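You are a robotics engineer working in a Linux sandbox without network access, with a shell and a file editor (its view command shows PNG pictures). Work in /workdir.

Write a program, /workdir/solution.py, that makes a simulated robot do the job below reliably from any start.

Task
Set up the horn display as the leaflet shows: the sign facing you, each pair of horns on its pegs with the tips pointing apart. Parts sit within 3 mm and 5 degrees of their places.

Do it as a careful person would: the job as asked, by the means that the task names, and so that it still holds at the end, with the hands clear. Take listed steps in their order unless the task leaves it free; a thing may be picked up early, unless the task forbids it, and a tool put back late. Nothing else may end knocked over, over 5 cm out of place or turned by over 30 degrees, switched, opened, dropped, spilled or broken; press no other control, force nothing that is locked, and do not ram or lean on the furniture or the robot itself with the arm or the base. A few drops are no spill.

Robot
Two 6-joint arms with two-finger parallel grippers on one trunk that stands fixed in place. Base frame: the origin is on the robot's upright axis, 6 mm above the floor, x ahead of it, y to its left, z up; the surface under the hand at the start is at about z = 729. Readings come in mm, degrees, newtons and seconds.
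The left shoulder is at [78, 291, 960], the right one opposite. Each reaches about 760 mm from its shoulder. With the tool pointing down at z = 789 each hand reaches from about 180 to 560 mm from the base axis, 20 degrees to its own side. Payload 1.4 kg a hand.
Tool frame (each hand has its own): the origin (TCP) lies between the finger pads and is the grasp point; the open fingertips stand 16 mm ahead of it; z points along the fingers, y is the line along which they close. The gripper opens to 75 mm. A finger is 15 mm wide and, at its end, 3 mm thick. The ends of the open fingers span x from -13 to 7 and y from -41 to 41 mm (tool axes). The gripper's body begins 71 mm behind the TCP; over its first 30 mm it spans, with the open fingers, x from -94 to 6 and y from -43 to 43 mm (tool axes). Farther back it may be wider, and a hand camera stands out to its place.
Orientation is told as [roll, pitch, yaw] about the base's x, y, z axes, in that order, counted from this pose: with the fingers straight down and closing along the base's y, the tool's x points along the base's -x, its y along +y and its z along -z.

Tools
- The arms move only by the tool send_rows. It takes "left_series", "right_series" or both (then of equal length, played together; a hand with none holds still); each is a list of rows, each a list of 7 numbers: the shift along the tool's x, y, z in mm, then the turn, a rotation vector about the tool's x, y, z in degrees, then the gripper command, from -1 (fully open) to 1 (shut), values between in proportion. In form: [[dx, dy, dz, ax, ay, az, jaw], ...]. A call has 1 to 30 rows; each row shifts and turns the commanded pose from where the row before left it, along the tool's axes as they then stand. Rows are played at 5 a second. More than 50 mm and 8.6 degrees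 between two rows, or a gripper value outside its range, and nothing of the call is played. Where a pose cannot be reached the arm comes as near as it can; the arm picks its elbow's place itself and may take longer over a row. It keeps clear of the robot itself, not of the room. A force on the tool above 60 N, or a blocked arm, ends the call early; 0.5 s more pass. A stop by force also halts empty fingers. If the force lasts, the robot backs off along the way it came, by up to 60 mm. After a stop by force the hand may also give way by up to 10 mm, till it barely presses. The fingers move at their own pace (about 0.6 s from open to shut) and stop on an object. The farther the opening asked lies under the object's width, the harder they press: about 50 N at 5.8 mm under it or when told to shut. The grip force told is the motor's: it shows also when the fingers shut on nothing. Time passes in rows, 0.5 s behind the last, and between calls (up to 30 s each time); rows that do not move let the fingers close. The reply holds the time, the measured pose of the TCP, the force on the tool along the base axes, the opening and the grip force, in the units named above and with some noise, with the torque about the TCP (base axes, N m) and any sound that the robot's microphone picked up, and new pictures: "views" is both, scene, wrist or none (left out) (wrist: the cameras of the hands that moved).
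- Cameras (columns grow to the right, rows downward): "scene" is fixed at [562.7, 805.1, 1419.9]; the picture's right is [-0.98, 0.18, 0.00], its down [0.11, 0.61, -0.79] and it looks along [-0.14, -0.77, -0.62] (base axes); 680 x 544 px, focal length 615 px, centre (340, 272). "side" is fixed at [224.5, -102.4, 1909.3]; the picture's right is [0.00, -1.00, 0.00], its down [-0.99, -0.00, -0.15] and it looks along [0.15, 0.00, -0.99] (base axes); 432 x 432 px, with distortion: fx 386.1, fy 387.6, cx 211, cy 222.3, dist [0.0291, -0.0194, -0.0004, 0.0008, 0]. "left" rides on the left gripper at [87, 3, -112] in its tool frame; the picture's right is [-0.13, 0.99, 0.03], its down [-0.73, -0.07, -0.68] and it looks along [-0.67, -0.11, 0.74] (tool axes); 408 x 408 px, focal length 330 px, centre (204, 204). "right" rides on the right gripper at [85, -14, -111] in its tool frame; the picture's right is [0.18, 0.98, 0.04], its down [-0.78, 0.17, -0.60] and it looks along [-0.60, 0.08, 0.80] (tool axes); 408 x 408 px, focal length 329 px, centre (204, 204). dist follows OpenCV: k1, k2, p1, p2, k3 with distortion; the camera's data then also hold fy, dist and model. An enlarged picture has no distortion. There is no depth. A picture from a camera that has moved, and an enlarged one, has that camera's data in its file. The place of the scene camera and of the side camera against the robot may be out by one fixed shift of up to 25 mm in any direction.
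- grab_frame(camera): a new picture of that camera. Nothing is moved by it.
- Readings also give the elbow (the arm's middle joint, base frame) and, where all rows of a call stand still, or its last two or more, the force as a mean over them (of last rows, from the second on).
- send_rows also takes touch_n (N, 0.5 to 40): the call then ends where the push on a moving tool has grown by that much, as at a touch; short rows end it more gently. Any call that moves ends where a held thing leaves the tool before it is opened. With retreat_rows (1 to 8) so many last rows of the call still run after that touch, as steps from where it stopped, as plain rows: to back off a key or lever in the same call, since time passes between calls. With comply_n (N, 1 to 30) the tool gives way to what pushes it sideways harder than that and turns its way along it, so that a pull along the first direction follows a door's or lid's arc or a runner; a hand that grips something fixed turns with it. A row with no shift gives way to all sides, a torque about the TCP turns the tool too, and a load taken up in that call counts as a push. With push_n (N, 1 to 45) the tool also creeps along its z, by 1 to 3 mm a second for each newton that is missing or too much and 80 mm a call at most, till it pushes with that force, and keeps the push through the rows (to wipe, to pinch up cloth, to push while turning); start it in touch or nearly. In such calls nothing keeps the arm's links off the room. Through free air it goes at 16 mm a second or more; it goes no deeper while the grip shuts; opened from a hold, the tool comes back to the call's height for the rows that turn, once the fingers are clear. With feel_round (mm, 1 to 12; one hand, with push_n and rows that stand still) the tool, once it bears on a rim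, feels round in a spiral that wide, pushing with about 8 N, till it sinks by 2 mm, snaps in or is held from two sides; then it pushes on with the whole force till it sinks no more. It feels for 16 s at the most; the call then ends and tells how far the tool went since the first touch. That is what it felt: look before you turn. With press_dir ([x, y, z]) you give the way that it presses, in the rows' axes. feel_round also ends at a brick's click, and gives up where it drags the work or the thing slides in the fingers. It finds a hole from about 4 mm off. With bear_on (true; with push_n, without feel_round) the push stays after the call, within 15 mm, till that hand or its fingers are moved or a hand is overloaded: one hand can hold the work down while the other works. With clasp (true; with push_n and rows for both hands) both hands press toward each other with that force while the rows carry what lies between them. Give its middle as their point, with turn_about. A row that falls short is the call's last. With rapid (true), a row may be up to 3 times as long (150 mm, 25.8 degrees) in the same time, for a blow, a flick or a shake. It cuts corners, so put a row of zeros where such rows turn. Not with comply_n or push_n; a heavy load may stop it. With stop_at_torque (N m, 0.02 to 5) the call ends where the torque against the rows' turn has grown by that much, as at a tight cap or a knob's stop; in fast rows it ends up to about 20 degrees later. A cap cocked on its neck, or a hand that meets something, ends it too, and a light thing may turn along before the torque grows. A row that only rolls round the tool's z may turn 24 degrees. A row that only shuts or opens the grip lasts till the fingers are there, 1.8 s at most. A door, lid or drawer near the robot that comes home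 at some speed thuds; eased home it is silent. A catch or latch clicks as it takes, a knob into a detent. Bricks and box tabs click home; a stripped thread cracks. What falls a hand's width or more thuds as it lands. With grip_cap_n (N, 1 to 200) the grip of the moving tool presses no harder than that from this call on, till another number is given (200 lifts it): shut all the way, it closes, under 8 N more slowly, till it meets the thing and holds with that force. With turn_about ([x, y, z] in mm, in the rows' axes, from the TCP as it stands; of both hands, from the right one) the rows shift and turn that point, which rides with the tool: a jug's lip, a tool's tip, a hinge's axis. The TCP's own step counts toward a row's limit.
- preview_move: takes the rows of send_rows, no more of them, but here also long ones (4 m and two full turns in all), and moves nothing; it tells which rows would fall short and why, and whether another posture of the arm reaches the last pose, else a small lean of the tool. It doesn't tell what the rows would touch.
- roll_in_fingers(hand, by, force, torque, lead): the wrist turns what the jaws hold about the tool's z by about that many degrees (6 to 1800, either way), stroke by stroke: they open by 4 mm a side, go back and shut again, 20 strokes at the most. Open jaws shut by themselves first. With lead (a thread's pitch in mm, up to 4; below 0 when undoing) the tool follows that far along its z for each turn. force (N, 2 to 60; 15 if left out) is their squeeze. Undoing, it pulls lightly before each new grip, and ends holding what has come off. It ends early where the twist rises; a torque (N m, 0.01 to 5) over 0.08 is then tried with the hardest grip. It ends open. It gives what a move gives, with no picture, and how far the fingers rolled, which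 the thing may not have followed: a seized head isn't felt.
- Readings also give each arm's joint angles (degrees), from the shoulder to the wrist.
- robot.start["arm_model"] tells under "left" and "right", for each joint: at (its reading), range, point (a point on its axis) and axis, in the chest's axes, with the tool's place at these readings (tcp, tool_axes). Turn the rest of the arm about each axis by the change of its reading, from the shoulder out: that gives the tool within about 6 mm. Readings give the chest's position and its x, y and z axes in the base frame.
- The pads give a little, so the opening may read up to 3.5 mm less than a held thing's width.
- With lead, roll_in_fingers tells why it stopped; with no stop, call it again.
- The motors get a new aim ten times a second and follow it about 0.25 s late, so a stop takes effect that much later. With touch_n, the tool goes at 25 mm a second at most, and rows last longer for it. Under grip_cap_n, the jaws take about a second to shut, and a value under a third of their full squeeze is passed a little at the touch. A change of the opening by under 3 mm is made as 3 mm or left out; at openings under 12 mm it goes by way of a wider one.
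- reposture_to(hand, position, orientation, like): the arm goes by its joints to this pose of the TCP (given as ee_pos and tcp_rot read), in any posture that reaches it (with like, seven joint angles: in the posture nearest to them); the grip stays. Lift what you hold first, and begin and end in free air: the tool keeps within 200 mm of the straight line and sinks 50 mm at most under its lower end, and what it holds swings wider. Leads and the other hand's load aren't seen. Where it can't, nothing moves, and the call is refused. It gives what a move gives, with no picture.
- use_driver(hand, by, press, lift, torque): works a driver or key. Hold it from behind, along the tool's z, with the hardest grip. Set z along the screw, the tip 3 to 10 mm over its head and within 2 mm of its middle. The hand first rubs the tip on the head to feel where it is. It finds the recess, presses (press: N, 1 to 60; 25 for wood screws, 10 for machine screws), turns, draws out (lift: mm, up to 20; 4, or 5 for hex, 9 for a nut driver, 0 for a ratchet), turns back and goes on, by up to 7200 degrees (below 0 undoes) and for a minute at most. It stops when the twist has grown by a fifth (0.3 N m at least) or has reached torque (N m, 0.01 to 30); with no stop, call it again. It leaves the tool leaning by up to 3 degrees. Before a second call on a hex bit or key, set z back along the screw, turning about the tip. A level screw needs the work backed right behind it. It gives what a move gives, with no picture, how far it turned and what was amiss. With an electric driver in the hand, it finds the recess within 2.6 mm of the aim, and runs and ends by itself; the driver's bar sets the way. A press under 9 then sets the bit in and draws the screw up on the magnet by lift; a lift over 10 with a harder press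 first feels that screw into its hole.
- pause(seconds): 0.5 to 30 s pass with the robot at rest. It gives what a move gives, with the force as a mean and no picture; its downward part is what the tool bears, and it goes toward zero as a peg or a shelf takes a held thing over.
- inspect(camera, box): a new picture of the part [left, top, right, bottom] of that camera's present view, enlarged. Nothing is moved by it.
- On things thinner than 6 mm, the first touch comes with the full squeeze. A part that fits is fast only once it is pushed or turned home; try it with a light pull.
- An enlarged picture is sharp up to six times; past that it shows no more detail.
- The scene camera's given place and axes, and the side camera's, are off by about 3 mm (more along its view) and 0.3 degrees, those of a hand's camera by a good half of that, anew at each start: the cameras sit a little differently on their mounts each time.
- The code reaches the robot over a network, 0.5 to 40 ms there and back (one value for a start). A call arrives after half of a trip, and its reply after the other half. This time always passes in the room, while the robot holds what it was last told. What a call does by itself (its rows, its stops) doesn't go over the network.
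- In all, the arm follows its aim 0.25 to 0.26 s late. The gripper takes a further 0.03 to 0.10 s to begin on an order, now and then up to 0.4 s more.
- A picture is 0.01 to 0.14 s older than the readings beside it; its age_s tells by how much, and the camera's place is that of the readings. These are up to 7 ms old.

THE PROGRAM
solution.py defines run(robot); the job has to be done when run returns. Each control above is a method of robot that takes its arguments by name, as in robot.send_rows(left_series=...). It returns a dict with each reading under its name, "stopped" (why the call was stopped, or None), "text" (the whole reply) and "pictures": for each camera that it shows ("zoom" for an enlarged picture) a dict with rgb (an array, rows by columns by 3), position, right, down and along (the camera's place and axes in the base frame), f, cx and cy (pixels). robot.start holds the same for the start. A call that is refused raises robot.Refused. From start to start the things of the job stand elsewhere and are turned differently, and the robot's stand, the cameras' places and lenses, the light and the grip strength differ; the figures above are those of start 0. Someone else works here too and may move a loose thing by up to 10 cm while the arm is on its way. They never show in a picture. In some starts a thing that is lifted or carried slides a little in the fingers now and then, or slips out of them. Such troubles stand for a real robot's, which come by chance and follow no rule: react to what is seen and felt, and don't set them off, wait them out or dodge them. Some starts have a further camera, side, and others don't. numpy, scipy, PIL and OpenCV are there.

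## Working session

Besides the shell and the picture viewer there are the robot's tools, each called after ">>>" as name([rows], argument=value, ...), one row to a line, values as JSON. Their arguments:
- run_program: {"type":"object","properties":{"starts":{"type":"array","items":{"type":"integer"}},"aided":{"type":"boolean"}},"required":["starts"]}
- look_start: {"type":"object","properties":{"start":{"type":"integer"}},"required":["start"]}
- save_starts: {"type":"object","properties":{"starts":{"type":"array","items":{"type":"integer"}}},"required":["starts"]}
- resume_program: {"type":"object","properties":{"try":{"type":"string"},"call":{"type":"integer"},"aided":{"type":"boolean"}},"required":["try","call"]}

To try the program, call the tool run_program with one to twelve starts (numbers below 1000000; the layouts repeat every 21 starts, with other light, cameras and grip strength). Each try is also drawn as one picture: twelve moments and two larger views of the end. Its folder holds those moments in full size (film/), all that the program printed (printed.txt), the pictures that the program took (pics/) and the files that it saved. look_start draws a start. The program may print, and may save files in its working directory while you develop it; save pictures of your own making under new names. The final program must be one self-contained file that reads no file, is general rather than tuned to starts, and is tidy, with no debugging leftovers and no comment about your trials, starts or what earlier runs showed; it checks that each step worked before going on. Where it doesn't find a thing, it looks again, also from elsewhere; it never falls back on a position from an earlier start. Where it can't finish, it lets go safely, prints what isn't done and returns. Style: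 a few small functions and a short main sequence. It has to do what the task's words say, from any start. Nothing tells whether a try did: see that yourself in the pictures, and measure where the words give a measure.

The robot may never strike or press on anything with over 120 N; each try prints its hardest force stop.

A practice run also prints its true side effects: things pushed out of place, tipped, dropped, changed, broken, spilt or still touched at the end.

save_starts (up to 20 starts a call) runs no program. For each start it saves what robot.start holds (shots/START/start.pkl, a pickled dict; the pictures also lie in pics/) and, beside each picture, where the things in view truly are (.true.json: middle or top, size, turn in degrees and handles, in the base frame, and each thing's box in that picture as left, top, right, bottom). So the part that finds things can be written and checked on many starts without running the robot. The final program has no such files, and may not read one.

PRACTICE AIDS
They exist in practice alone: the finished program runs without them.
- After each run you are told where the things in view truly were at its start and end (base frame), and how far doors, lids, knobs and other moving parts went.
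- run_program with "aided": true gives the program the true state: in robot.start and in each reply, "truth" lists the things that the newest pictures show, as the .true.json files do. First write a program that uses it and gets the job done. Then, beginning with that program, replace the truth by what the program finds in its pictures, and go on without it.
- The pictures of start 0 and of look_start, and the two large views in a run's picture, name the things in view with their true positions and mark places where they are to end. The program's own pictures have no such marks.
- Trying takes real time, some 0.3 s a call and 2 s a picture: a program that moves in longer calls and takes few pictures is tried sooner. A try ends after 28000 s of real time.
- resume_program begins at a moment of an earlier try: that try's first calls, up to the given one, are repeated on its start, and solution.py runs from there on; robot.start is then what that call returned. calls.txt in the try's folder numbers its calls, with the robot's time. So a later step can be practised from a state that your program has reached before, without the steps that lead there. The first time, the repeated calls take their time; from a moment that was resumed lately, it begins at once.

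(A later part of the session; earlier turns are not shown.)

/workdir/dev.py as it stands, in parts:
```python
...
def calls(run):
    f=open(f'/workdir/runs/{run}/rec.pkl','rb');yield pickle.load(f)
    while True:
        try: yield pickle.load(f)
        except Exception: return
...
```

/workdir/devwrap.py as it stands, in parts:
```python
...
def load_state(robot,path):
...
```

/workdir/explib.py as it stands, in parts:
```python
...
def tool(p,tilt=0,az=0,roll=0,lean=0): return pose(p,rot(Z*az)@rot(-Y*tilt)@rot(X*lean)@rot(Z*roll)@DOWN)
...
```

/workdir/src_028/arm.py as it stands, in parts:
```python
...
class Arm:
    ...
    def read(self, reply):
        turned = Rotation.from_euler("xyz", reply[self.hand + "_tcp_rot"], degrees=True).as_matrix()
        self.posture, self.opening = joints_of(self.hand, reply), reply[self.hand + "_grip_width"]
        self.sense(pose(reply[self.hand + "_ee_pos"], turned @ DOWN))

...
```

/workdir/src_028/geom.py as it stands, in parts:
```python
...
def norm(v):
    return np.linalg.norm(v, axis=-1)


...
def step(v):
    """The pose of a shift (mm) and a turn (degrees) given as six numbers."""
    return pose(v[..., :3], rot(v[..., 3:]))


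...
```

```bash
cd /workdir && cat looks.py | head -40; sed -n 90,98p runs/029_start115/log.txt | cut -c1-250;  sed -n 77,86p runs/029_start124/log.txt | cut -c1-250; cat src/arm.py
```

```text
# looks(run): the close looks (examine calls) of a try, rebuilt from its record
from cases import *
import re,dev,pickle as _pk
exec('def load_state'+open('/workdir/devwrap.py').read().split('def load_state')[1].split('def ft')[0])
dev.log=dev.show=lambda *a:0
def looks(run,only=None):
    L={int(l[1:l.index(']')]):l.strip() for l in open(f'/workdir/runs/{run}/log.txt') if 'look_for' in l or 'examined' in l}
    S=sorted(int(re.findall(r'state(\d+)',f)[0]) for f in glob.glob(f'/workdir/runs/{run}/state*.pkl'))
    it=calls(run);last=next(it);pics=[];tr=last.get('truth')
    class Rb: start=last
    n=0
    for name,k,r in it:
        if isinstance(r,str): continue
        n+=1
        if 'time_s' in r and 'left_ee_pos' in r: last=r
        tr=r.get('truth') or tr
        if name=='inspect': pics=pics[-2:]+[(k['camera'],r['pictures']['zoom'],last)]
        if n in L and (not only or n in only) and S:
            s=max([s for s in S if s<=n] or S[:1]);cell,d=load_state(Rb,f'/workdir/runs/{run}/state{s}.pkl');views=[]
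            for cam,p,rd_ in pics:
                if cam not in SHOULDER: continue
                for a in cell.arms: a.read(rd_)
                a=cell.arms[cam=='right'];p=dict(p,rgb=cv2.imdecode(p['rgb'],1));a.sense(camera_pose(p)@inv(a.told_mount));b=cell.blank_view(a);views.append(View(p,b.camera,b.screens))
            if len(views)<2: continue
            D=np.array([unit(v.rays(v.size/2)) for v in views]);A=np.eye(3)-D[:,:,None]*D[:,None];point=np.linalg.solve(A.sum(0),np.einsum('ijk,ik->j',A,[v.eye for v in views]))
            yield n,L[n],cell,views,cell.grounded(point),tr
[270] STOP stopped in row 17 (right hand): the held thing left the tool; the commanded pose is now the measured one idth: 0.0
right_grasp_force: 43.6
right_joint angles: [26.9, 51.9, 0.0, 60.6, 20.8, 99.4, 7.5]
right_elbow: [263.0, -197.0, 1123.1]
right joints allow a turn about the tool's z of: [110.0, -120.0]
chest position: [0.2, -0.3, 960.1]
chest axes: [[1.0, 0.0, 0.0], [0.0, 1.0, 0.0], [0.0, 0.0, 1.0]]
stopped in row 17 (right hand): the held thing left the tool; the commanded pose is now the measured one
[270] TROUBLE the right arm was stopped (stopped in row 17 (right hand): the held thing left the tool; the commanded pose is now the measured one)
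[230] STOP stopped in row 4 (left hand): the held thing left the tool; the commanded pose is now the measured one _width: 74.4
right_grasp_force: 0.1
right_joint angles: [29.3, -17.4, 0.0, 105.2, 83.1, 89.9, 0.2]
right_elbow: [9.1, -329.0, 1211.9]
left joints allow a turn about the tool's z of: [130.0, -110.0]
chest position: [-0.0, -0.1, 960.1]
chest axes: [[1.0, 0.0, 0.0], [0.0, 1.0, 0.0], [0.0, 0.0, 1.0]]
stopped in row 4 (left hand): the held thing left the tool; the commanded pose is now the measured one
[230] TROUBLE the left arm was stopped (stopped in row 4 (left hand): the held thing left the tool; the commanded pose is now the measured one)
[238] follow_base 0.62 [-0.2  0.2  0.2  0.   0.4 -0.2] 0.69

# ---------------------------------------------------------------- one arm
# How far an arm may differ from its readings: joint zeros, sag, the tool's seat, the shoulder's seat.
FLAW_SIZES = np.array([[0.7, 0.7, 0.7, 3, 3, 3], [0, 0.04, 0.08, 0.25, 0.3, 0],
                       [1.5, 1.5, 1.5, 0.25, 0.25, 0.25], [2, 2, 2, 0.3, 0.3, 0.3]])
SOFTNESS = np.array([1, 1, 1, 9, 9, 9])
HOME = np.array([0.0, 5, 13, -18, 0, 0])
HOME_LEVERS = (frames("left", HOME + np.eye(6))[-1] - frames("left", HOME)[-1])[:, :3, 3]


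def shifting(q, shift):
    """The joint turns that shift the tool a little without turning it; a stretched arm manages only a part."""
    a, cos, sin = np.moveaxis(np.radians(q), -1, 0), np.cos, np.sin
    pitch, bend = a[1] + a[2] + a[3], a[2] + np.arctan2(LINKS[3, 0], LINKS[3, 2])
    lean, length, lever = a[1] + 0.49 * bend, 516 * cos(bend / 2), 258 * sin(bend / 2)
    swing = (shift[1] * cos(a[0]) - shift[0] * sin(a[0])) / np.maximum(20 + length * sin(lean) - 74 * sin(pitch), 10)
    roll = -swing * cos(pitch) / np.maximum(cos(a[4]), 0.02)
    tip = roll * sin(a[4])
    out = shift[0] * cos(a[0]) + shift[1] * sin(a[0]) + 74 * tip * cos(pitch)
    up = shift[2] - 74 * tip * sin(pitch)
    nod = (out * cos(lean) - up * sin(lean)) / np.maximum(length, 60)
    fold = -(out * sin(lean) + up * cos(lean)) / np.maximum(lever, 2)
    turns = np.degrees(np.stack([swing, nod - 0.49 * fold, fold, tip - nod - 0.51 * fold, swing * sin(pitch), roll], -1))
    return turns / np.maximum(abs(turns).max(-1, keepdims=True) / 8, 1)


def joint_errors(q, flaws):
    """By how much the joints differ from their readings, which are right for the tool's place at home."""
    a = np.radians(q)
    pitch = a[..., 1:4].sum(-1)
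    wrist = -np.sin(pitch) * (1 + 0.7 * np.cos(a[..., 4]))
    elbow = wrist + 5.5 * np.cos(a[..., 1] + a[..., 2] - 0.25)
    loads = [0 * pitch, elbow + 9 * np.sin(a[..., 1]), elbow, wrist, -0.75 * np.sin(a[..., 4]) * np.cos(pitch), 0 * pitch]
    return flaws[0] + flaws[1] * np.stack(loads, -1) + shifting(q, -flaws[0] @ HOME_LEVERS)


def shoulder_error(hand, flaws):
    return pose(SHOULDER[hand]) @ step(flaws[3]) @ pose(-SHOULDER[hand])


def true_frames(hand, q, flaws):
    seat = shoulder_error(hand, flaws)
    *links, tool = (seat @ T for T in frames(hand, q + joint_errors(q, flaws)))
    return links + [tool @ step(flaws[2])]


class Trouble(Exception):
    """A step did not work out."""


class Arm:
    """An arm with its readings, its measured flaws, its camera and what it holds."""

    def __init__(self, robot, hand):
        self.robot, self.hand, self.held, self.jaw = robot, hand, None, FULL_OPEN
        self.flaws, self.bias, self.held_width, self.doubts = np.zeros((4, 6)), np.eye(4), 0.0, 0
        self.read(robot.start)
        self.aim = self.sensed
        self.mount = self.told_mount = inv(self.sensed) @ camera_pose(robot.start["pictures"][hand])
        self.hand_balls = hand_balls(self.mount[:3, 3])
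        self.rest = np.array([20.0 if hand == "left" else -20.0, -18, 8, -5, 0, 0])

    def read(self, reply):
        turned = Rotation.from_euler("xyz", reply[self.hand + "_tcp_rot"], degrees=True).as_matrix()
        self.posture, self.opening = joints_of(self.hand, reply), reply[self.hand + "_grip_width"]
        self.sense(pose(reply[self.hand + "_ee_pos"], turned @ DOWN))

    def sense(self, sensed):
        """Renew the tool's frame from a reading of its pose."""
        self.sensed = sensed
        self.modelled = self.corrected(sensed, self.posture, self.flaws)
        self.tool = Frame(self.modelled @ self.bias, hand_shape(round(self.opening)))
        if self.held:
            self.held.parent = self.tool

    def locate(self, T):
        """Take it that the tool truly has this pose, and errs alike nearby."""
        self.bias = step(offset(self.modelled, T))
        self.sense(self.sensed)

    def corrected(self, sensed, q, flaws):
        return sensed @ inv(frames(self.hand, q)[-1]) @ true_frames(self.hand, q, flaws)[-1]

    def reach(self, T):
        """The joint readings at which the tool truly has these poses, and the room to the limits."""
        true, room = solve_arm(self.hand, inv(shoulder_error(self.hand, self.flaws)) @ T
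                               @ inv(step(self.flaws[2]) @ self.bias))
        q = true - self.flaws[0]
        for _ in range(5):
            q = true - joint_errors(q, self.flaws)
        return q, np.minimum(room, np.minimum(q - LOW, HIGH - q).min(-1))

    def tool_at(self, q):
        return true_frames(self.hand, q, self.flaws)[-1] @ self.bias

    def hand_parts(self, T=None, opening=FULL_OPEN):
        """The hand and its camera, where they are now or at another pose."""
        tool = self.tool if T is None else Frame(T, hand_shape(round(min(opening, FULL_OPEN))))
        return [tool, Frame(self.mount, CAMERA_BODY, tool)]

    def parts(self, q=None, opening=FULL_OPEN):
        """The arm's bodies, where they are now or in another posture."""
        links = true_frames(self.hand, self.posture if q is None else q, self.flaws)
        return self.hand_parts(None if q is None else links[-1], opening) + [Frame(links[j], shape) for j, shape in LIMBS.items()]

    def rest_toward(self, point):
        """Let the arm rest, from now on, with its camera on a point."""
        x, y, _ = point - SHOULDER[self.hand]
        self.rest = np.array([np.clip(np.degrees(np.arctan2(y, x)), -40, 40), -17, 14, -6, 0, 0])

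    def opened(self, opening):
        return self.hand_balls[:, :4] + np.multiply.outer(opening / 2, np.outer(self.hand_balls[:, 4], (0, 1, 0, 0)))

    def balls(self, q, opening, load=None):
        """Balls that fill the arm and its load in each posture."""
        links = true_frames(self.hand, q, self.flaws)
        tool = links[-1] @ self.bias
        groups = [carried(links[j], np.array(balls, float)) for j, balls in LIMB_BALLS.items()]
        groups += [carried(tool, self.opened(np.minimum(opening, FULL_OPEN)))]
        return np.concatenate(groups + ([carried(tool @ load.T, load.shape.balls)] if load else []), -2)

    def gaps(self, q, balls, obstacles, far=30.0):
        """How far each of the arm's balls is from the obstacles and, beyond the wrist, from the upper arm."""
        local = apply(inv(frames(self.hand, q)[1]), balls[..., :3])
        own = norm(local - np.clip(local, 0, LINKS[2])) - balls[..., 3] - UPPER_ARM_GIRTH
        own[..., :LIMB_BALL_COUNT] = far
        return np.minimum(own, clearance(balls[..., None, :], obstacles, far))

    @property
    def lag(self):
        """How far the tool stands off its command."""
        return self.sensed[:3, 3] - self.aim[:3, 3]

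    def drift(self, point):
        """How far a point on the tool skids sideways for each mm that it is pressed down on a smooth face."""
        moved = frames(self.hand, self.posture + np.eye(6))[-1] - frames(self.hand, self.posture)[-1]
        levers = apply(moved @ inv(self.tool.T), [point])[:, 0]
        give = SOFTNESS * levers[:, 2] @ levers
        return give / give[2] - Z

    def send(self, steps, jaw=None, **options):
        """Play steps of the tool, while the jaws go evenly to another opening if one is given."""
        before, self.jaw = self.jaw, self.jaw if jaw is None else min(jaw, FULL_OPEN)
        rows = np.column_stack([steps, 1 - 2 * np.linspace(before, self.jaw, len(steps) + 1)[1:] / FULL_OPEN]).tolist()
        for first in range(0, len(rows), 30):
            reply = self.robot.send_rows(**{self.hand + "_series": rows[first:first + 30]}, **options)
            self.read(reply)
            self.aim = functools.reduce(np.matmul, step(steps[first:first + 30]), self.aim)
            if reply["stopped"] or "out of reach" in reply["text"]:
                self.aim = self.sensed
                log('STOP', reply["stopped"], reply["text"][-400:])
                raise Trouble(f"the {self.hand} arm was stopped ({reply['stopped'] or 'out of reach'})")

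    def follow(self, postures, paces):
        """Go through closely spaced postures, at so many mm a row."""
        poses = frames(self.hand, postures)[-1]
        moves = offset(poses[:-1], poses[1:])
        rows = np.max([norm(moves[:, :3]) / paces[1:], norm(moves[:, 3:]) / np.minimum(paces[1:] / 3, 7.6),
                       abs(np.diff(postures, axis=0)).max(1) / 11], 0)
        clock = np.concatenate([[0], np.cumsum(rows + 1e-6)])
        ticks = np.linspace(0, clock[-1], int(clock[-1]) + 2)
        poses = frames(self.hand, np.column_stack([np.interp(ticks, clock, q) for q in postures.T]))[-1]
        poses = poses @ step(np.linspace(offset(poses[0], self.aim), 0, len(poses)))
        self.send(offset(poses[:-1], poses[1:]))

    def slide(self, T, pace=15.0, **options):
        """Go straight to a pose nearby, at so many mm a row."""
        here, there = frames(self.hand, self.reach(np.array([self.tool.T, T]))[0])[-1]
        move = offset(here, there)
        rows = int(max(norm(move[:3]) / pace, norm(move[3:]) / min(pace / 3, 8))) + 1
        poses = between(here, there, np.linspace(0, 1, rows + 1))
        self.send(offset(poses[:-1], poses[1:]), **options)

    def trace(self, poses):
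        """Go through close poses, one in each row."""
        poses = frames(self.hand, self.reach(np.concatenate([[self.tool.T], poses]))[0])[-1]
        self.send(offset(poses[:-1], poses[1:]))

    def set_jaw(self, opening, **options):
        self.send(np.zeros((1, 6)), opening, **options)
```

```bash
cd /workdir && cat rr.py; cat devwrap.py; cat cases.py | head -30
```

```text
# rr.py RUN FROM TO [name]: readings and truth per call
from dev import *
np.set_printoptions(precision=1,suppress=True,linewidth=160)
run,a,b=sys.argv[1],int(sys.argv[2]),int(sys.argv[3]);it=calls(run);next(it)
n0=int(open(f'runs/{run}/log.txt').read().split(']')[0][1:])-1 if os.environ.get('RES') else 0
for n,(name,k,r) in enumerate(it,n0+1):
    if n>b: break
    if n<a or name!='send_rows': continue
    h='left' if 'left_series' in k else 'right';p=np.array(r[h+'_ee_pos'])
    L=[t for t in r.get('truth') or [] if len(sys.argv)>4 and sys.argv[4] in t['name']];t=L and min(L,key=lambda t:norm(t['centre']-p))
    print(n,h[0],'t%.1f'%r['time_s'],len(k[h+'_series']),p,'g',r[h+'_grip_width'],r[h+'_grasp_force'],np.array(r[h+'_ft_force']),(np.array(t['centre'])-p,t['yaw'],t['tilt']) if t else '',(r['stopped'] or '')[:60])

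# ---- development wrapper: records every call so that the try can be replayed offline
import pickle as _pk, time as _tm, traceback as _tb, os as _os
cv2.setNumThreads(1)
np.set_printoptions(precision=1,suppress=True,linewidth=200)
_lf=None
def log(*a):
    global _lf
    if _lf is None: _lf=open('log.txt','w')
    print('[%d]'%REC.n,*[round(float(x),2) if isinstance(x,(float,np.floating)) else x for x in a],file=_lf,flush=True)
class Rec:
    def __init__(s,robot):
        s.robot=robot;s.start=robot.start;s.Refused=robot.Refused;s.n=0;s.f=open('rec.pkl','wb');_pk.dump(robot.start,s.f);s.last=robot.start;s.truth=robot.start.get('truth')
    def __getattr__(s,name):
        def call(**k):
            try: r=getattr(s.robot,name)(**k)
            except s.Refused as e:
                _pk.dump((name,k,str(e)),s.f);s.f.flush();log('REFUSED',e);raise
            s.n+=1
            d=dict(r);d['pictures']={c:{**p,'rgb':cv2.imencode('.png',p['rgb'],[16,1])[1]} for c,p in r.get('pictures',{}).items()}
            _pk.dump((name,k,d),s.f);s.f.flush()
            if 'time_s' in r: s.last=r
            if r.get('truth'): s.truth=r['truth']
            return r
        return call
def run(robot):
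    global REC
    REC=robot if type(robot).__name__=='Replay' else Rec(robot);t=_tm.time()
    try: main(REC)
    except Exception:
        if type(robot).__name__=='Replay': raise
        log(_tb.format_exc());print(_tb.format_exc()[-400:])
    import resource
    print('calls',REC.n,'real %.0f cpu %.0f MB %.0f'%(_tm.time()-t,_tm.process_time(),resource.getrusage(0).ru_maxrss/1e3))

def dump_state(cell,name,**extra):
    import sys,types
    def fr(f): return dict(T=f.T,kind=f.kind,colour=f.colour,parent=f.parent is not None,blocks=f.shape.blocks,edges=f.shape.edges)
    _pk.dump(dict(n=REC.n,scale=cell.scale,things=[fr(t) for t in cell.things],fixtures=[fr(t) for t in cell.fixtures],unknown=[fr(t) for t in cell.unknown],mounted=[cell.things.index(t) for t in cell.mounted],
       cameras=cell.cameras,bare=cell.bare_spots,arms=[(a.flaws,a.mount,a.told_mount) for a in cell.arms],pics={k:{**p,'rgb':p['rgb']*0} for k,p in cell.robot.start['pictures'].items()},**extra),open(name,'wb'))
def load_state(robot,path):
    d=_pk.load(open(path,'rb'));robot.start=dict(robot.start,pictures=d['pics'])
    if 'left_ee_pos' not in robot.start: robot.start=dict(robot.pause(seconds=0.5),pictures=d['pics'])
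    cell=Cell(robot);cell.scale=d['scale'];cell.cameras=d['cameras'];cell.bare_spots=d['bare']
    def fr(f):
        t=Frame(f['T'],cell.shape(f['kind']) if f['kind'] in('base',*KIT) else Shape(f['blocks'],f['edges']),cell.base if f['parent'] else None,f['kind']);t.colour=f['colour'];return t
    cell.things=[fr(f) for f in d['things']];cell.base=cell.things[0];cell.fixtures=[fr(f) for f in d['fixtures']];cell.mat=cell.fixtures[-1];cell.unknown=[fr(f) for f in d['unknown']];cell.mounted=[cell.things[i] for i in d['mounted']]
    for a,(a.flaws,a.mount,a.told_mount) in zip(cell.arms,d['arms']): a.sense(a.sensed);a.rest_toward(cell.base.middle)
    return cell,d
def ft(a): return 'F%s g%.1f/%.0f lag%s'%(REC.last[a.hand+'_ft_force'],a.opening,REC.last[a.hand+'_grasp_force'],(a.sensed[:3,3]-a.aim[:3,3]))
def _draw(v,things,scene):
    im=np.ascontiguousarray((255*(v.rgb[...,::-1]/255)**.7).astype('u1'))
    for t in things:
        W=t.world;P=apply(W,t.shape.outline(apply(inv(W),v.eye))[:,:3]);P=P[v.sees(P,scene if t in scene else [t,*scene],t)]
        for u in v.project(P): cv2.circle(im,tuple(np.round(u*16).astype(int)),18,(255,255,0) if t is things[0] else (0,255,0),-1,cv2.LINE_AA,4)
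    return cv2.resize(im,(im.shape[1]*408//im.shape[0],408),interpolation=cv2.INTER_AREA)
def show(views,things,cell):
    if not views: return
    ims=[_draw(v,things,cell.things) for v in views];ims=[np.pad(i,((0,0),(0,max(0,408-i.shape[1])),(0,0)))[:,(max(i.shape[1],408)-408)//2:][:,:408] for i in ims]
    k=3 if len(ims)!=4 else 4;ims+=[ims[0]*0]*(-len(ims)%k if len(ims)>k else 0)
    d='/workdir/tmp/dbg' if type(REC).__name__=='Replay' else 'dbg';_os.makedirs(d,exist_ok=True)
    cv2.imwrite(d+'/%04d.jpg'%REC.n,np.vstack([np.hstack(ims[i:i+k]) for i in range(0,len(ims),k)]))
def judge(robot,colours):
    """aided runs only: true errors of the mounted parts"""
    T={}
    for c in robot.start['pictures']:
        for t in robot.grab_frame(camera=c).get('truth') or []: T[t['name'],tuple(t['centre'])]=t
    T=list(T.values());sd=sorted([t for t in T if 'side' in t['name']],key=lambda t:-t['centre'][1])
    if len(sd)<2: return
    _pk.dump(T,open('end.pkl','wb'))
    a,b=(np.array(t['centre']) for t in sd);s=norm(a-b)/2/SLOT_Y;h=np.degrees(np.arctan2(*(a-b)[1::-1]))-90
    B=pose((a+b)/2,rot(Z*h))@pose(-s*np.array([SLOT_X,0,64.8]));o=[]
    class C: base=Frame(B);scale=s
    for P in places(C,colours):
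        P=P._replace(poses=B@P.poses);c=apply(P.poses[0],s*np.array({'side':Z*64.8,'shelf':Z*0.9,'sign':Z*36,'horn':[3.9,0,32.6]}[P.kind]))
        L=[t for t in T if P.kind in t['name'] and P.colour in t['name']]
        if not L: o.append('?');continue
        t=min(L,key=lambda t:norm(t['centre']-c));y=wrap(t['yaw']+90-heading(P.poses[0]));y=wrap(2*y)/2 if P.kind=='shelf' else y
        o.append('%.0f/%.0f'%(norm(t['centre']-c),y)+('t%d'%t['tilt'])*(t['tilt']>0))
    print('TRUE',*o)
# cases.py RUN : replays a try and stores every measure() call's inputs in tmp/cases_RUN.pkl ; load with cases(RUN)
from dev import *
PATCH='''
import pickle
_m=measure;_out=open(OUT,'wb');show=lambda *a:0
def measure(cell,shots,thing,sigma,boards=(),supports=(),*a,**k):
    ix=cell.things.index;A=cell.arms
    def src(s): return A.index(s) if s in A else s
    def scr(f): return (f.world,[j for j in LIMBS if LIMBS[j] is f.shape] or ('cam' if f.shape is CAMERA_BODY else round(2*abs(f.shape.blocks[2][:,1]).min())),[i for i,a in enumerate(A) if f.rides_on(a.tool)])
    d=dict(n=REC.n,scale=cell.scale,things=[(t.world,t.kind,t.colour) for t in cell.things],mat=cell.mat.T,cameras=dict(cell.cameras),mounted=[ix(t) for t in cell.mounted],
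      arms=[dict(flaws=a.flaws,bias=a.bias,mount=a.mount,told_mount=a.told_mount,posture=a.posture,opening=a.opening,sensed=a.sensed,held=a.held and ix(a.held)) for a in A],
      holder=[i for i,a in enumerate(A) if thing.parent is a.tool],thing=ix(thing),sigma=sigma,boards=[ix(b) for b in boards],supports=[ix(b) for b in supports],truth=REC.truth,
      shots=[(src(s),[dict(png=cv2.imencode('.png',v.rgb,[16,1])[1],f=v.f,cx=v.centre[0]+.5,cy=v.centre[1]+.5,T=v.camera.world,screens=[scr(f) for f in v.screens]) for v in vs]) for s,vs in shots])
    r=_m(cell,shots,thing,sigma,boards,supports,*a,**k);d['result']=thing.world;d['shares']=r
    pickle.dump(d,_out);_out.flush();return r
'''
def cases(run):
    f=open(f'/workdir/tmp/cases_{run}.pkl','rb')
    while True:
        try: yield pickle.load(f)
        except EOFError: return
_F=[]
def ortho(T): return step(offset(np.eye(4),T))
def build(d):
    if not _F: _F.append(Fake(0))
    c=Cell(_F[0]);c.scale=d['scale'];c.cameras={k:ortho(T) for k,T in d['cameras'].items()};c.things=[]
    for T,k,col in d['things']: c.things.append(Frame(ortho(T),leaflet_shape() if k=='leaflet' else c.shape(k),kind=k));c.things[-1].colour=col
    c.base=c.things[0];furnish(c);c.mat.T=d['mat'];c.mounted=[c.things[i] for i in d['mounted']];thing=c.things[d['thing']];c.unknown=[]
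    for a,e in zip(c.arms,d['arms']):
        a.__dict__.update(e);a.bias=ortho(a.bias);a.held=None;a.sense(a.sensed);a.held=e['held'] and c.things[e['held']]
```

View /workdir/runs/029_start124/film.png

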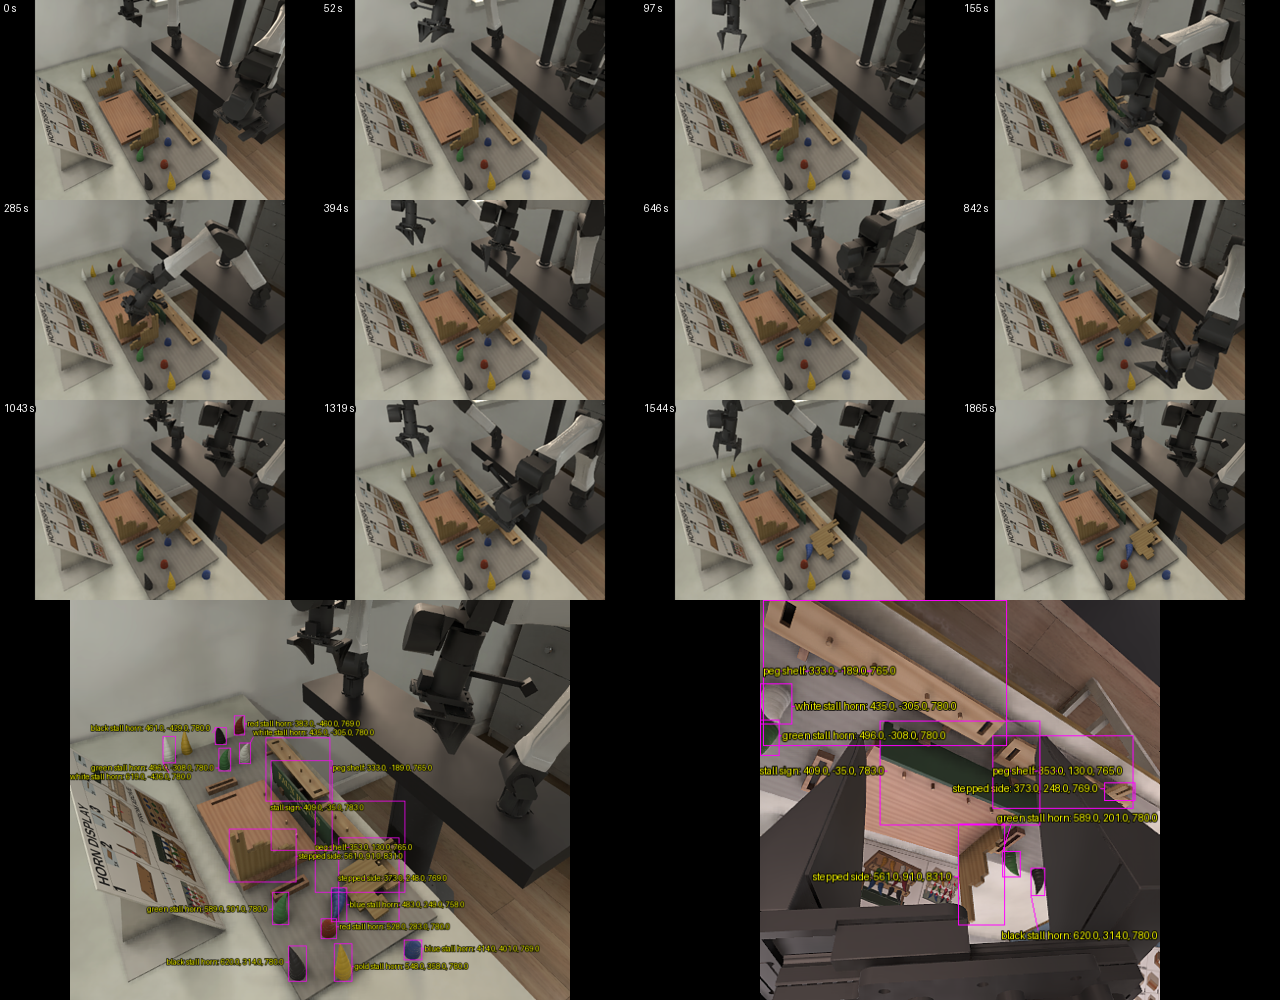

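```bash
cd /workdir && python rr.py 029_start124 219 233 side; echo; python rr.py 029_start115 259 272 side
```

```text
219 l t311.0 1 [489.6 158.4 845.4] g 34.7 0.2 [-1.   0.2  0.1] (array([ 54.4,  -2.4, -18.4]), 89.0, 0) 
220 l t313.1 6 [490.1 158.4 844.8] g 9.3 0.1 [0.3 0.2 0.1] (array([ 53.9,  -1.4, -17.8]), 89.0, 0) 
221 l t314.5 1 [490.2 158.6 844.8] g 8.4 33.1 [0.  0.  0.9] (array([ 53.8,  -1.6, -17.8]), 89.0, 0) 
222 l t315.7 3 [490.2 158.6 854.6] g 8.4 33.3 [ 0.3  0.1 -1.8] (array([ 52.8,  -1.6, -18.6]), 89.0, 0) 
223 l t316.8 3 [488.6 158.  864.2] g 8.4 33.0 [ 0.3  0.2 -1.4] (array([ 53.4,   0. , -19.2]), 89.0, 0) 
224 l t318.0 3 [489.2 157.6 874.9] g 8.4 32.7 [ 0.1  0.  -0.3] (array([ 53.8,  -0.6, -18.9]), 89.0, 0) 
229 r t319.2 1 [ 215.2 -212.9 1037.1] g 74.4 0.0 [-0.1 -0.2 -0.3] (array([ 345.8,  303.9, -206.1]), -91.0, 0) 
230 l t322.9 15 [426.  151.1 920.7] g 0.0 42.3 [ 0.2 -0.4  0.2] (array([-28. ,  10.9, -89.7]), 90.0, 72) stopped in row 4 (left hand): the held thing left the tool; 
231 l t323.6 1 [426.3 151.4 920.8] g 0.0 42.8 [0.9 0.  0. ] (array([-28.3,  11.6, -89.8]), 90.0, 72) 
232 l t324.6 1 [426.1 151.1 920.8] g 26.0 0.1 [ 0.3  0.7 -0.7] (array([-28.1,  11.9, -89.8]), 90.0, 72) 
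233 l t326.5 7 [380.9 154.6 941.3] g 26.0 0.1 [ 0.4 -0.7  0.3] (array([  17.1,    8.4, -110.3]), 90.0, 72) 

259 r t352.0 2 [ 336.1   68.4 1085.2] g 34.5 0.1 [-0.3 -0.5 -0.4] (array([  5.9,  -1.4, -18.2]), -5.0, 47) 
260 r t353.7 6 [ 336.4   68.8 1084.4] g 9.2 0.3 [-0.2 -0.1  0.3] (array([  5.6,  -1.8, -17.4]), -5.0, 47) 
261 r t354.6 1 [ 336.2   68.9 1084.4] g 8.5 33.3 [0.2 0.1 0.2] (array([  5.8,  -1.9, -17.4]), -4.0, 47) 
262 l t355.5 1 [ 319.9  115.4 1099.2] g 34.5 0.0 [-0.2 -0.1 -0.1] (array([ 22.1, -48.4, -32.2]), -4.0, 46) 
263 l t357.5 7 [ 300.3  154.4 1123.1] g 34.5 0.0 [-0.7 -0.2 -0.6] (array([ 41.7, -87.4, -56.1]), -4.0, 46) 
268 l t361.5 16 [ 238.1  271.2 1042. ] g 34.5 0.1 [ 0.1 -0.4 -0.3] (array([ 103.9, -204.2,   25. ]), -4.0, 46) 
269 l t362.4 1 [ 237.6  271.1 1042.1] g 74.5 0.1 [ 0.5 -0.7 -0.2] (array([ 104.4, -204.1,   24.9]), -4.0, 46) 
270 r t368.8 17 [623.4 -37.5 888.5] g 0.0 43.6 [-2.6 -1.9 -0.6] (array([  42.6,  -62.5, -109.5]), 101.0, 90) stopped in row 17 (right hand): the held thing left the tool
271 l t369.5 1 [ 237.6  270.9 1042.1] g 74.5 0.0 [-0.5  0.2 -0.3] (array([ 353.4,  -76.9, -200.1]), -79.0, 0) 
272 r t370.2 1 [623.7 -37.5 889.2] g 0.0 43.2 [ 0.1 -0.1  0.6] (array([  42.3,  -62.5, -110.2]), 117.0, 90) 
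```

```bash
cd /workdir && grep -l "left the tool" runs/*/log.txt | while read f; do echo "$f $(grep -B400 -m3 'STOP.*left the tool' $f | grep -E '\] ==|STOP.*left the tool' | grep -B1 STOP | grep '==' | awk '{printf "%s %s %s %s; ", $1,$3,$6,$7}')"; done
```

```text
runs/021_start14/log.txt [1278] set right horn; [1355] set right horn; [1460] mount horn blue; 
runs/023_start27/log.txt [722] mount horn black; 
runs/026_start71/log.txt [953] mount horn green; 
runs/026_start76/log.txt [948] mount horn red; [1256] set right horn; [1527] set left horn; 
runs/027_start64/log.txt [937] set left horn; 
runs/027_start69/log.txt [691] mount horn black; 
runs/027_start76/log.txt [1000] mount horn blue; [1114] mount horn red; [1188] set left horn; 
runs/027_start83/log.txt [1093] set right horn; 
runs/027_start91/log.txt [971] mount horn gold; [1537] mount horn blue; [1570] set left horn; 
runs/027_start95/log.txt [631] mount horn red; 
runs/028_start111/log.txt [1677] mount horn gold; 
runs/028_start113/log.txt [510] mount sign [; 
runs/028_start124/log.txt [1089] mount horn green; 
runs/028_start125/log.txt [1205] mount horn blue; 
runs/029_start115/log.txt [267] mount side [-3.4; 
runs/029_start124/log.txt [203] hand left side; 
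```

```bash
cd /workdir && cat dev.py | head -70 && cat > tmp/a.py <<'E'
from looks import *
np.set_printoptions(precision=1,suppress=True,linewidth=160)
for run,n0,h,g,d in (('029_start124',230,'left',[55.7,0,86.7],[-9.1,0,-4.1]),('029_start115',270,'right',[-3.4,0,65.7],[6.7,.1,-7.4])):
    it=calls(run);st=next(it)
    class Rb: start=st
    S=sorted(int(re.findall(r'state(\d+)',f)[0]) for f in glob.glob(f'/workdir/runs/{run}/state*.pkl'))
    s=max(s for s in S if s<=n0);cell,_=load_state(Rb,f'/workdir/runs/{run}/state{s}.pkl')
    n=0
    for name,k,r in it:
        n+=1
        if n==n0: break
        if 'left_ee_pos' in r: last=r
    a=cell.arms[h=='right'];a.read(last);rows=np.array(k[h+'_series'])
    print(run,'base z',cell.base.T[2,3]);T=a.tool.T
    for i,row in enumerate(rows):
        T=T@step(row[:6]);print(i+1,T[:3,3],'step %.0f turn %.1f'%(norm(row[:3]),norm(row[3:6])),T[:3,2].round(2)*10)
    for t in last['truth']:
        if 'horn' not in t['name']: print(t['name'],t['centre'],t['yaw'],t['tilt'])
E
python - < tmp/a.py
```

```text
import os
os.environ['OPENBLAS_NUM_THREADS']='1'
import pickle,json,glob,time,sys
for _f in 'head geom kin shapes vision hand arm cell calib survey plan watch act main'.split():
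    if os.path.exists(f'/workdir/src/{_f}.py'): exec(compile(open(f'/workdir/src/{_f}.py').read(),f'/workdir/src/{_f}.py','exec'))
exec(open('/workdir/explib.py').read())
from mont import mont
from truth import truth,start
cv2.setNumThreads(1)
def load(n): return pickle.load(open(glob.glob(f'/workdir/runs/{n}/log.pkl')[0],'rb'))
def bgr(p): return np.ascontiguousarray(p['rgb'][...,::-1])
def draw(v,things,scene=(),k=1,g=1):
    im=cv2.resize((255*(v.rgb[...,::-1]/255)**g).astype('u1'),None,fx=k,fy=k,interpolation=cv2.INTER_CUBIC)
    for t in things:
        W=t.world;P=apply(W,t.shape.outline(apply(inv(W),v.eye))[:,:3]);P=P[v.sees(P,scene if t in scene else [t,*scene],t)]
        for u in (v.project(P)+.5)*k-.5: cv2.circle(im,tuple(np.round(u*16).astype(int)),16,(255,255,0),-1,cv2.LINE_AA,4)
    return im
class End(BaseException): pass
def calls(run):
    f=open(f'/workdir/runs/{run}/rec.pkl','rb');yield pickle.load(f)
    while True:
        try: yield pickle.load(f)
        except Exception: return
class Replay:
    replay=True
    class Refused(Exception): pass
    def __init__(s,run,upto=1e9): s.it=calls(run);s.start=s.last=next(s.it);s.n=0;s.upto=upto;s.truth=s.start.get('truth')
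    def __getattr__(s,name):
        if name[0]=='_': raise AttributeError(name)
        def call(**k):
            c=next(s.it,None)
            if c is None or s.n>=s.upto: raise End()
            if c[0]!=name: print('DIVERGED',s.n,name,c[0]);raise End()
            r=c[2]
            if isinstance(r,str): raise s.Refused(r)
            s.n+=1
            for p in r['pictures'].values(): p['rgb']=cv2.imdecode(p['rgb'],1)
            if 'time_s' in r: s.last=r
            if r.get('truth'): s.truth=r['truth']
            return r
        return call
def replay(run,upto=1e9,patch='',quiet=False):
    """runs that try's own solution.py on its record; returns its globals"""
    G={};exec(compile(open(f'/workdir/runs/{run}/solution.py').read(),f'/workdir/runs/{run}/solution.py','exec'),G);G['_lf']=open(os.devnull,'w') if quiet else sys.stdout;G['draw']=draw;G['End']=End;G['dump_state']=lambda *a,**k:0;exec(patch,G)
    try: G['run'](Replay(run,upto))
    except End: pass
    except G['Trouble'] as e: print('Trouble',e)
    return G
class Fake:
    """kinematic stand-in for the robot"""
    class Refused(Exception): pass
    def __init__(s,i): s.start=start(i);s.r=dict(s.start);s.T={h:rd(s.r,h) for h in SHOULDER};s.rows=0
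    def send_rows(s,**k):
        for h in SHOULDER:
            for row in k.get(h+'_series',[]):
                assert norm(np.array(row[:3]))<=50 and norm(np.array(row[3:6]))<=8.6,row
                s.T[h]=s.T[h]@step(np.array(row[:6]));s.r[h+'_grip_width']=(1-row[6])*37.5;s.rows+=1
            q=solve_arm(h,s.T[h])[0];g=1 if h=='left' else -1
            s.r[h+'_ee_pos']=s.T[h][:3,3];s.r[h+'_tcp_rot']=Rotation.from_matrix(s.T[h][:3,:3]@DOWN).as_euler('xyz',degrees=True);s.r[h+'_joint angles']=[-g*q[0],q[1],0,q[2]+90,q[3]+90,g*q[4]+90,g*q[5]]
        s.rows+=3;return s.r
    def inspect(s,camera,box): return {'pictures':{'zoom':s.start['pictures'][camera]}}
def true_base(T):
    sg=[t for t in T if 'sign' in t['name']][0];s=sg['size'][0]/288;R=rot(Z*(sg['yaw']-90));return pose(sg['centre']-Z*36*s+R@[120*s,0,19.5*s],R),s
def true_things(T):
    s=[t for t in T if 'sign' in t['name']][0]['size'][0]/288;out=[]
    for t in T:
        k=[k for k in ('side','shelf','sign','horn') if k in t['name']][0];R=rot(Z*(t['yaw']+90))
        f=Frame(pose(t['centre']-R@{'side':Z*65,'shelf':Z*0.9,'sign':Z*36,'horn':np.array([3.9,0,32.6])}[k]*s,R),kit_shape(k,s),kind=k);f.tilt=t['tilt'];f.colour=t['name'].split()[0];out.append(f)
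    return out
def compare(things,T):
029_start124 base z 765.9959122897718
1 [464.3 157.1 887.6] step 23 turn 0.2 [ 9.1 -0.  -4.1]
2 [442.8 158.4 896.2] step 23 turn 0.2 [ 9.1 -0.  -4.2]
3 [425.9 152.8 911. ] step 23 turn 3.1 [ 9.1 -0.4 -4.2]
4 [415.3 139.2 923.7] step 21 turn 6.5 [ 9.  -1.3 -4.3]
5 [407.2 118.1 926.2] step 23 turn 7.1 [ 8.8 -2.2 -4.3]
6 [399.6  97.6 929.4] step 22 turn 6.7 [ 8.5 -3.  -4.3]
7 [391.4  76.6 933.3] step 23 turn 6.7 [ 8.2 -3.8 -4.3]
8 [383.4  55.7 937.4] step 23 turn 7.0 [ 7.8 -4.7 -4.2]
9 [377.7  35.5 941.3] step 21 turn 7.4 [ 7.3 -5.5 -4.2]
10 [371.   15.6 945.6] step 21 turn 7.4 [ 6.7 -6.2 -4.1]
11 [368.3  -2.1 953.9] step 20 turn 7.4 [ 6.1 -6.9 -3.9]
12 [366.2 -18.9 963.6] step 20 turn 7.4 [ 5.4 -7.5 -3.8]
13 [363.1 -35.1 973.9] step 19 turn 7.4 [ 4.6 -8.1 -3.6]
14 [359.9 -49.6 991. ] step 23 turn 7.3 [ 3.9 -8.6 -3.4]
15 [ 355.7  -62.8 1009.4] step 23 turn 7.2 [ 3.1 -9.  -3.2]
stepped side [543.0, 157.0, 856.0] 89.0 0
peg shelf [355.0, 129.0, 765.0] 89.0 0
stepped side [561.0, 91.0, 831.0] -91.0 0
peg shelf [333.0, -189.0, 765.0] 88.0 0
stall sign [409.0, -35.0, 783.0] 89.0 0
029_start115 base z 776.2874897463953
1 [ 354.5   59.1 1044.9] step 24 turn 4.9 [ 5.   7.5 -4.3]
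2 [ 363.5   55.9 1023.2] step 24 turn 5.0 [ 5.2  7.2 -4.5]
3 [ 374.3   51.8 1002.7] step 24 turn 5.0 [ 5.5  6.9 -4.7]
4 [387.4  46.8 983.6] step 24 turn 5.1 [ 5.7  6.6 -5. ]
5 [399.9  40.8 964.4] step 24 turn 5.0 [ 5.9  6.2 -5.2]
6 [417.6  34.3 950.2] step 24 turn 5.8 [ 6.1  5.8 -5.4]
7 [435.   26.8 936.1] step 24 turn 5.8 [ 6.3  5.3 -5.6]
8 [455.9  26.  926.9] step 23 turn 3.5 [ 6.4  5.1 -5.7]
9 [477.8  26.2 918.5] step 23 turn 2.8 [ 6.5  4.8 -5.9]
10 [498.7  25.  909.4] step 23 turn 2.6 [ 6.6  4.6 -6. ]
11 [517.8  22.6 899.9] step 21 turn 2.5 [ 6.6  4.4 -6. ]
12 [537.9  18.5 889. ] step 23 turn 2.6 [ 6.7  4.2 -6.1]
13 [557.7  10.1 879.4] step 23 turn 6.9 [ 6.8  3.7 -6.4]
14 [576.6  -0.2 870.6] step 23 turn 7.1 [ 6.8  3.1 -6.6]
15 [595.  -14.6 868.6] step 23 turn 7.3 [ 6.9  2.6 -6.8]
16 [611.7 -30.8 865.8] step 23 turn 6.8 [ 6.8  2.  -7. ]
17 [626.4 -48.4 861.3] step 23 turn 5.8 [ 6.8  1.6 -7.2]
stepped side [342.0, 67.0, 1067.0] -4.0 46
peg shelf [364.0, 213.0, 773.0] 99.0 0
stepped side [591.0, 194.0, 842.0] -79.0 0
peg shelf [438.0, -140.0, 773.0] 101.0 0
stall sign [463.0, 37.0, 792.0] 101.0 0
```

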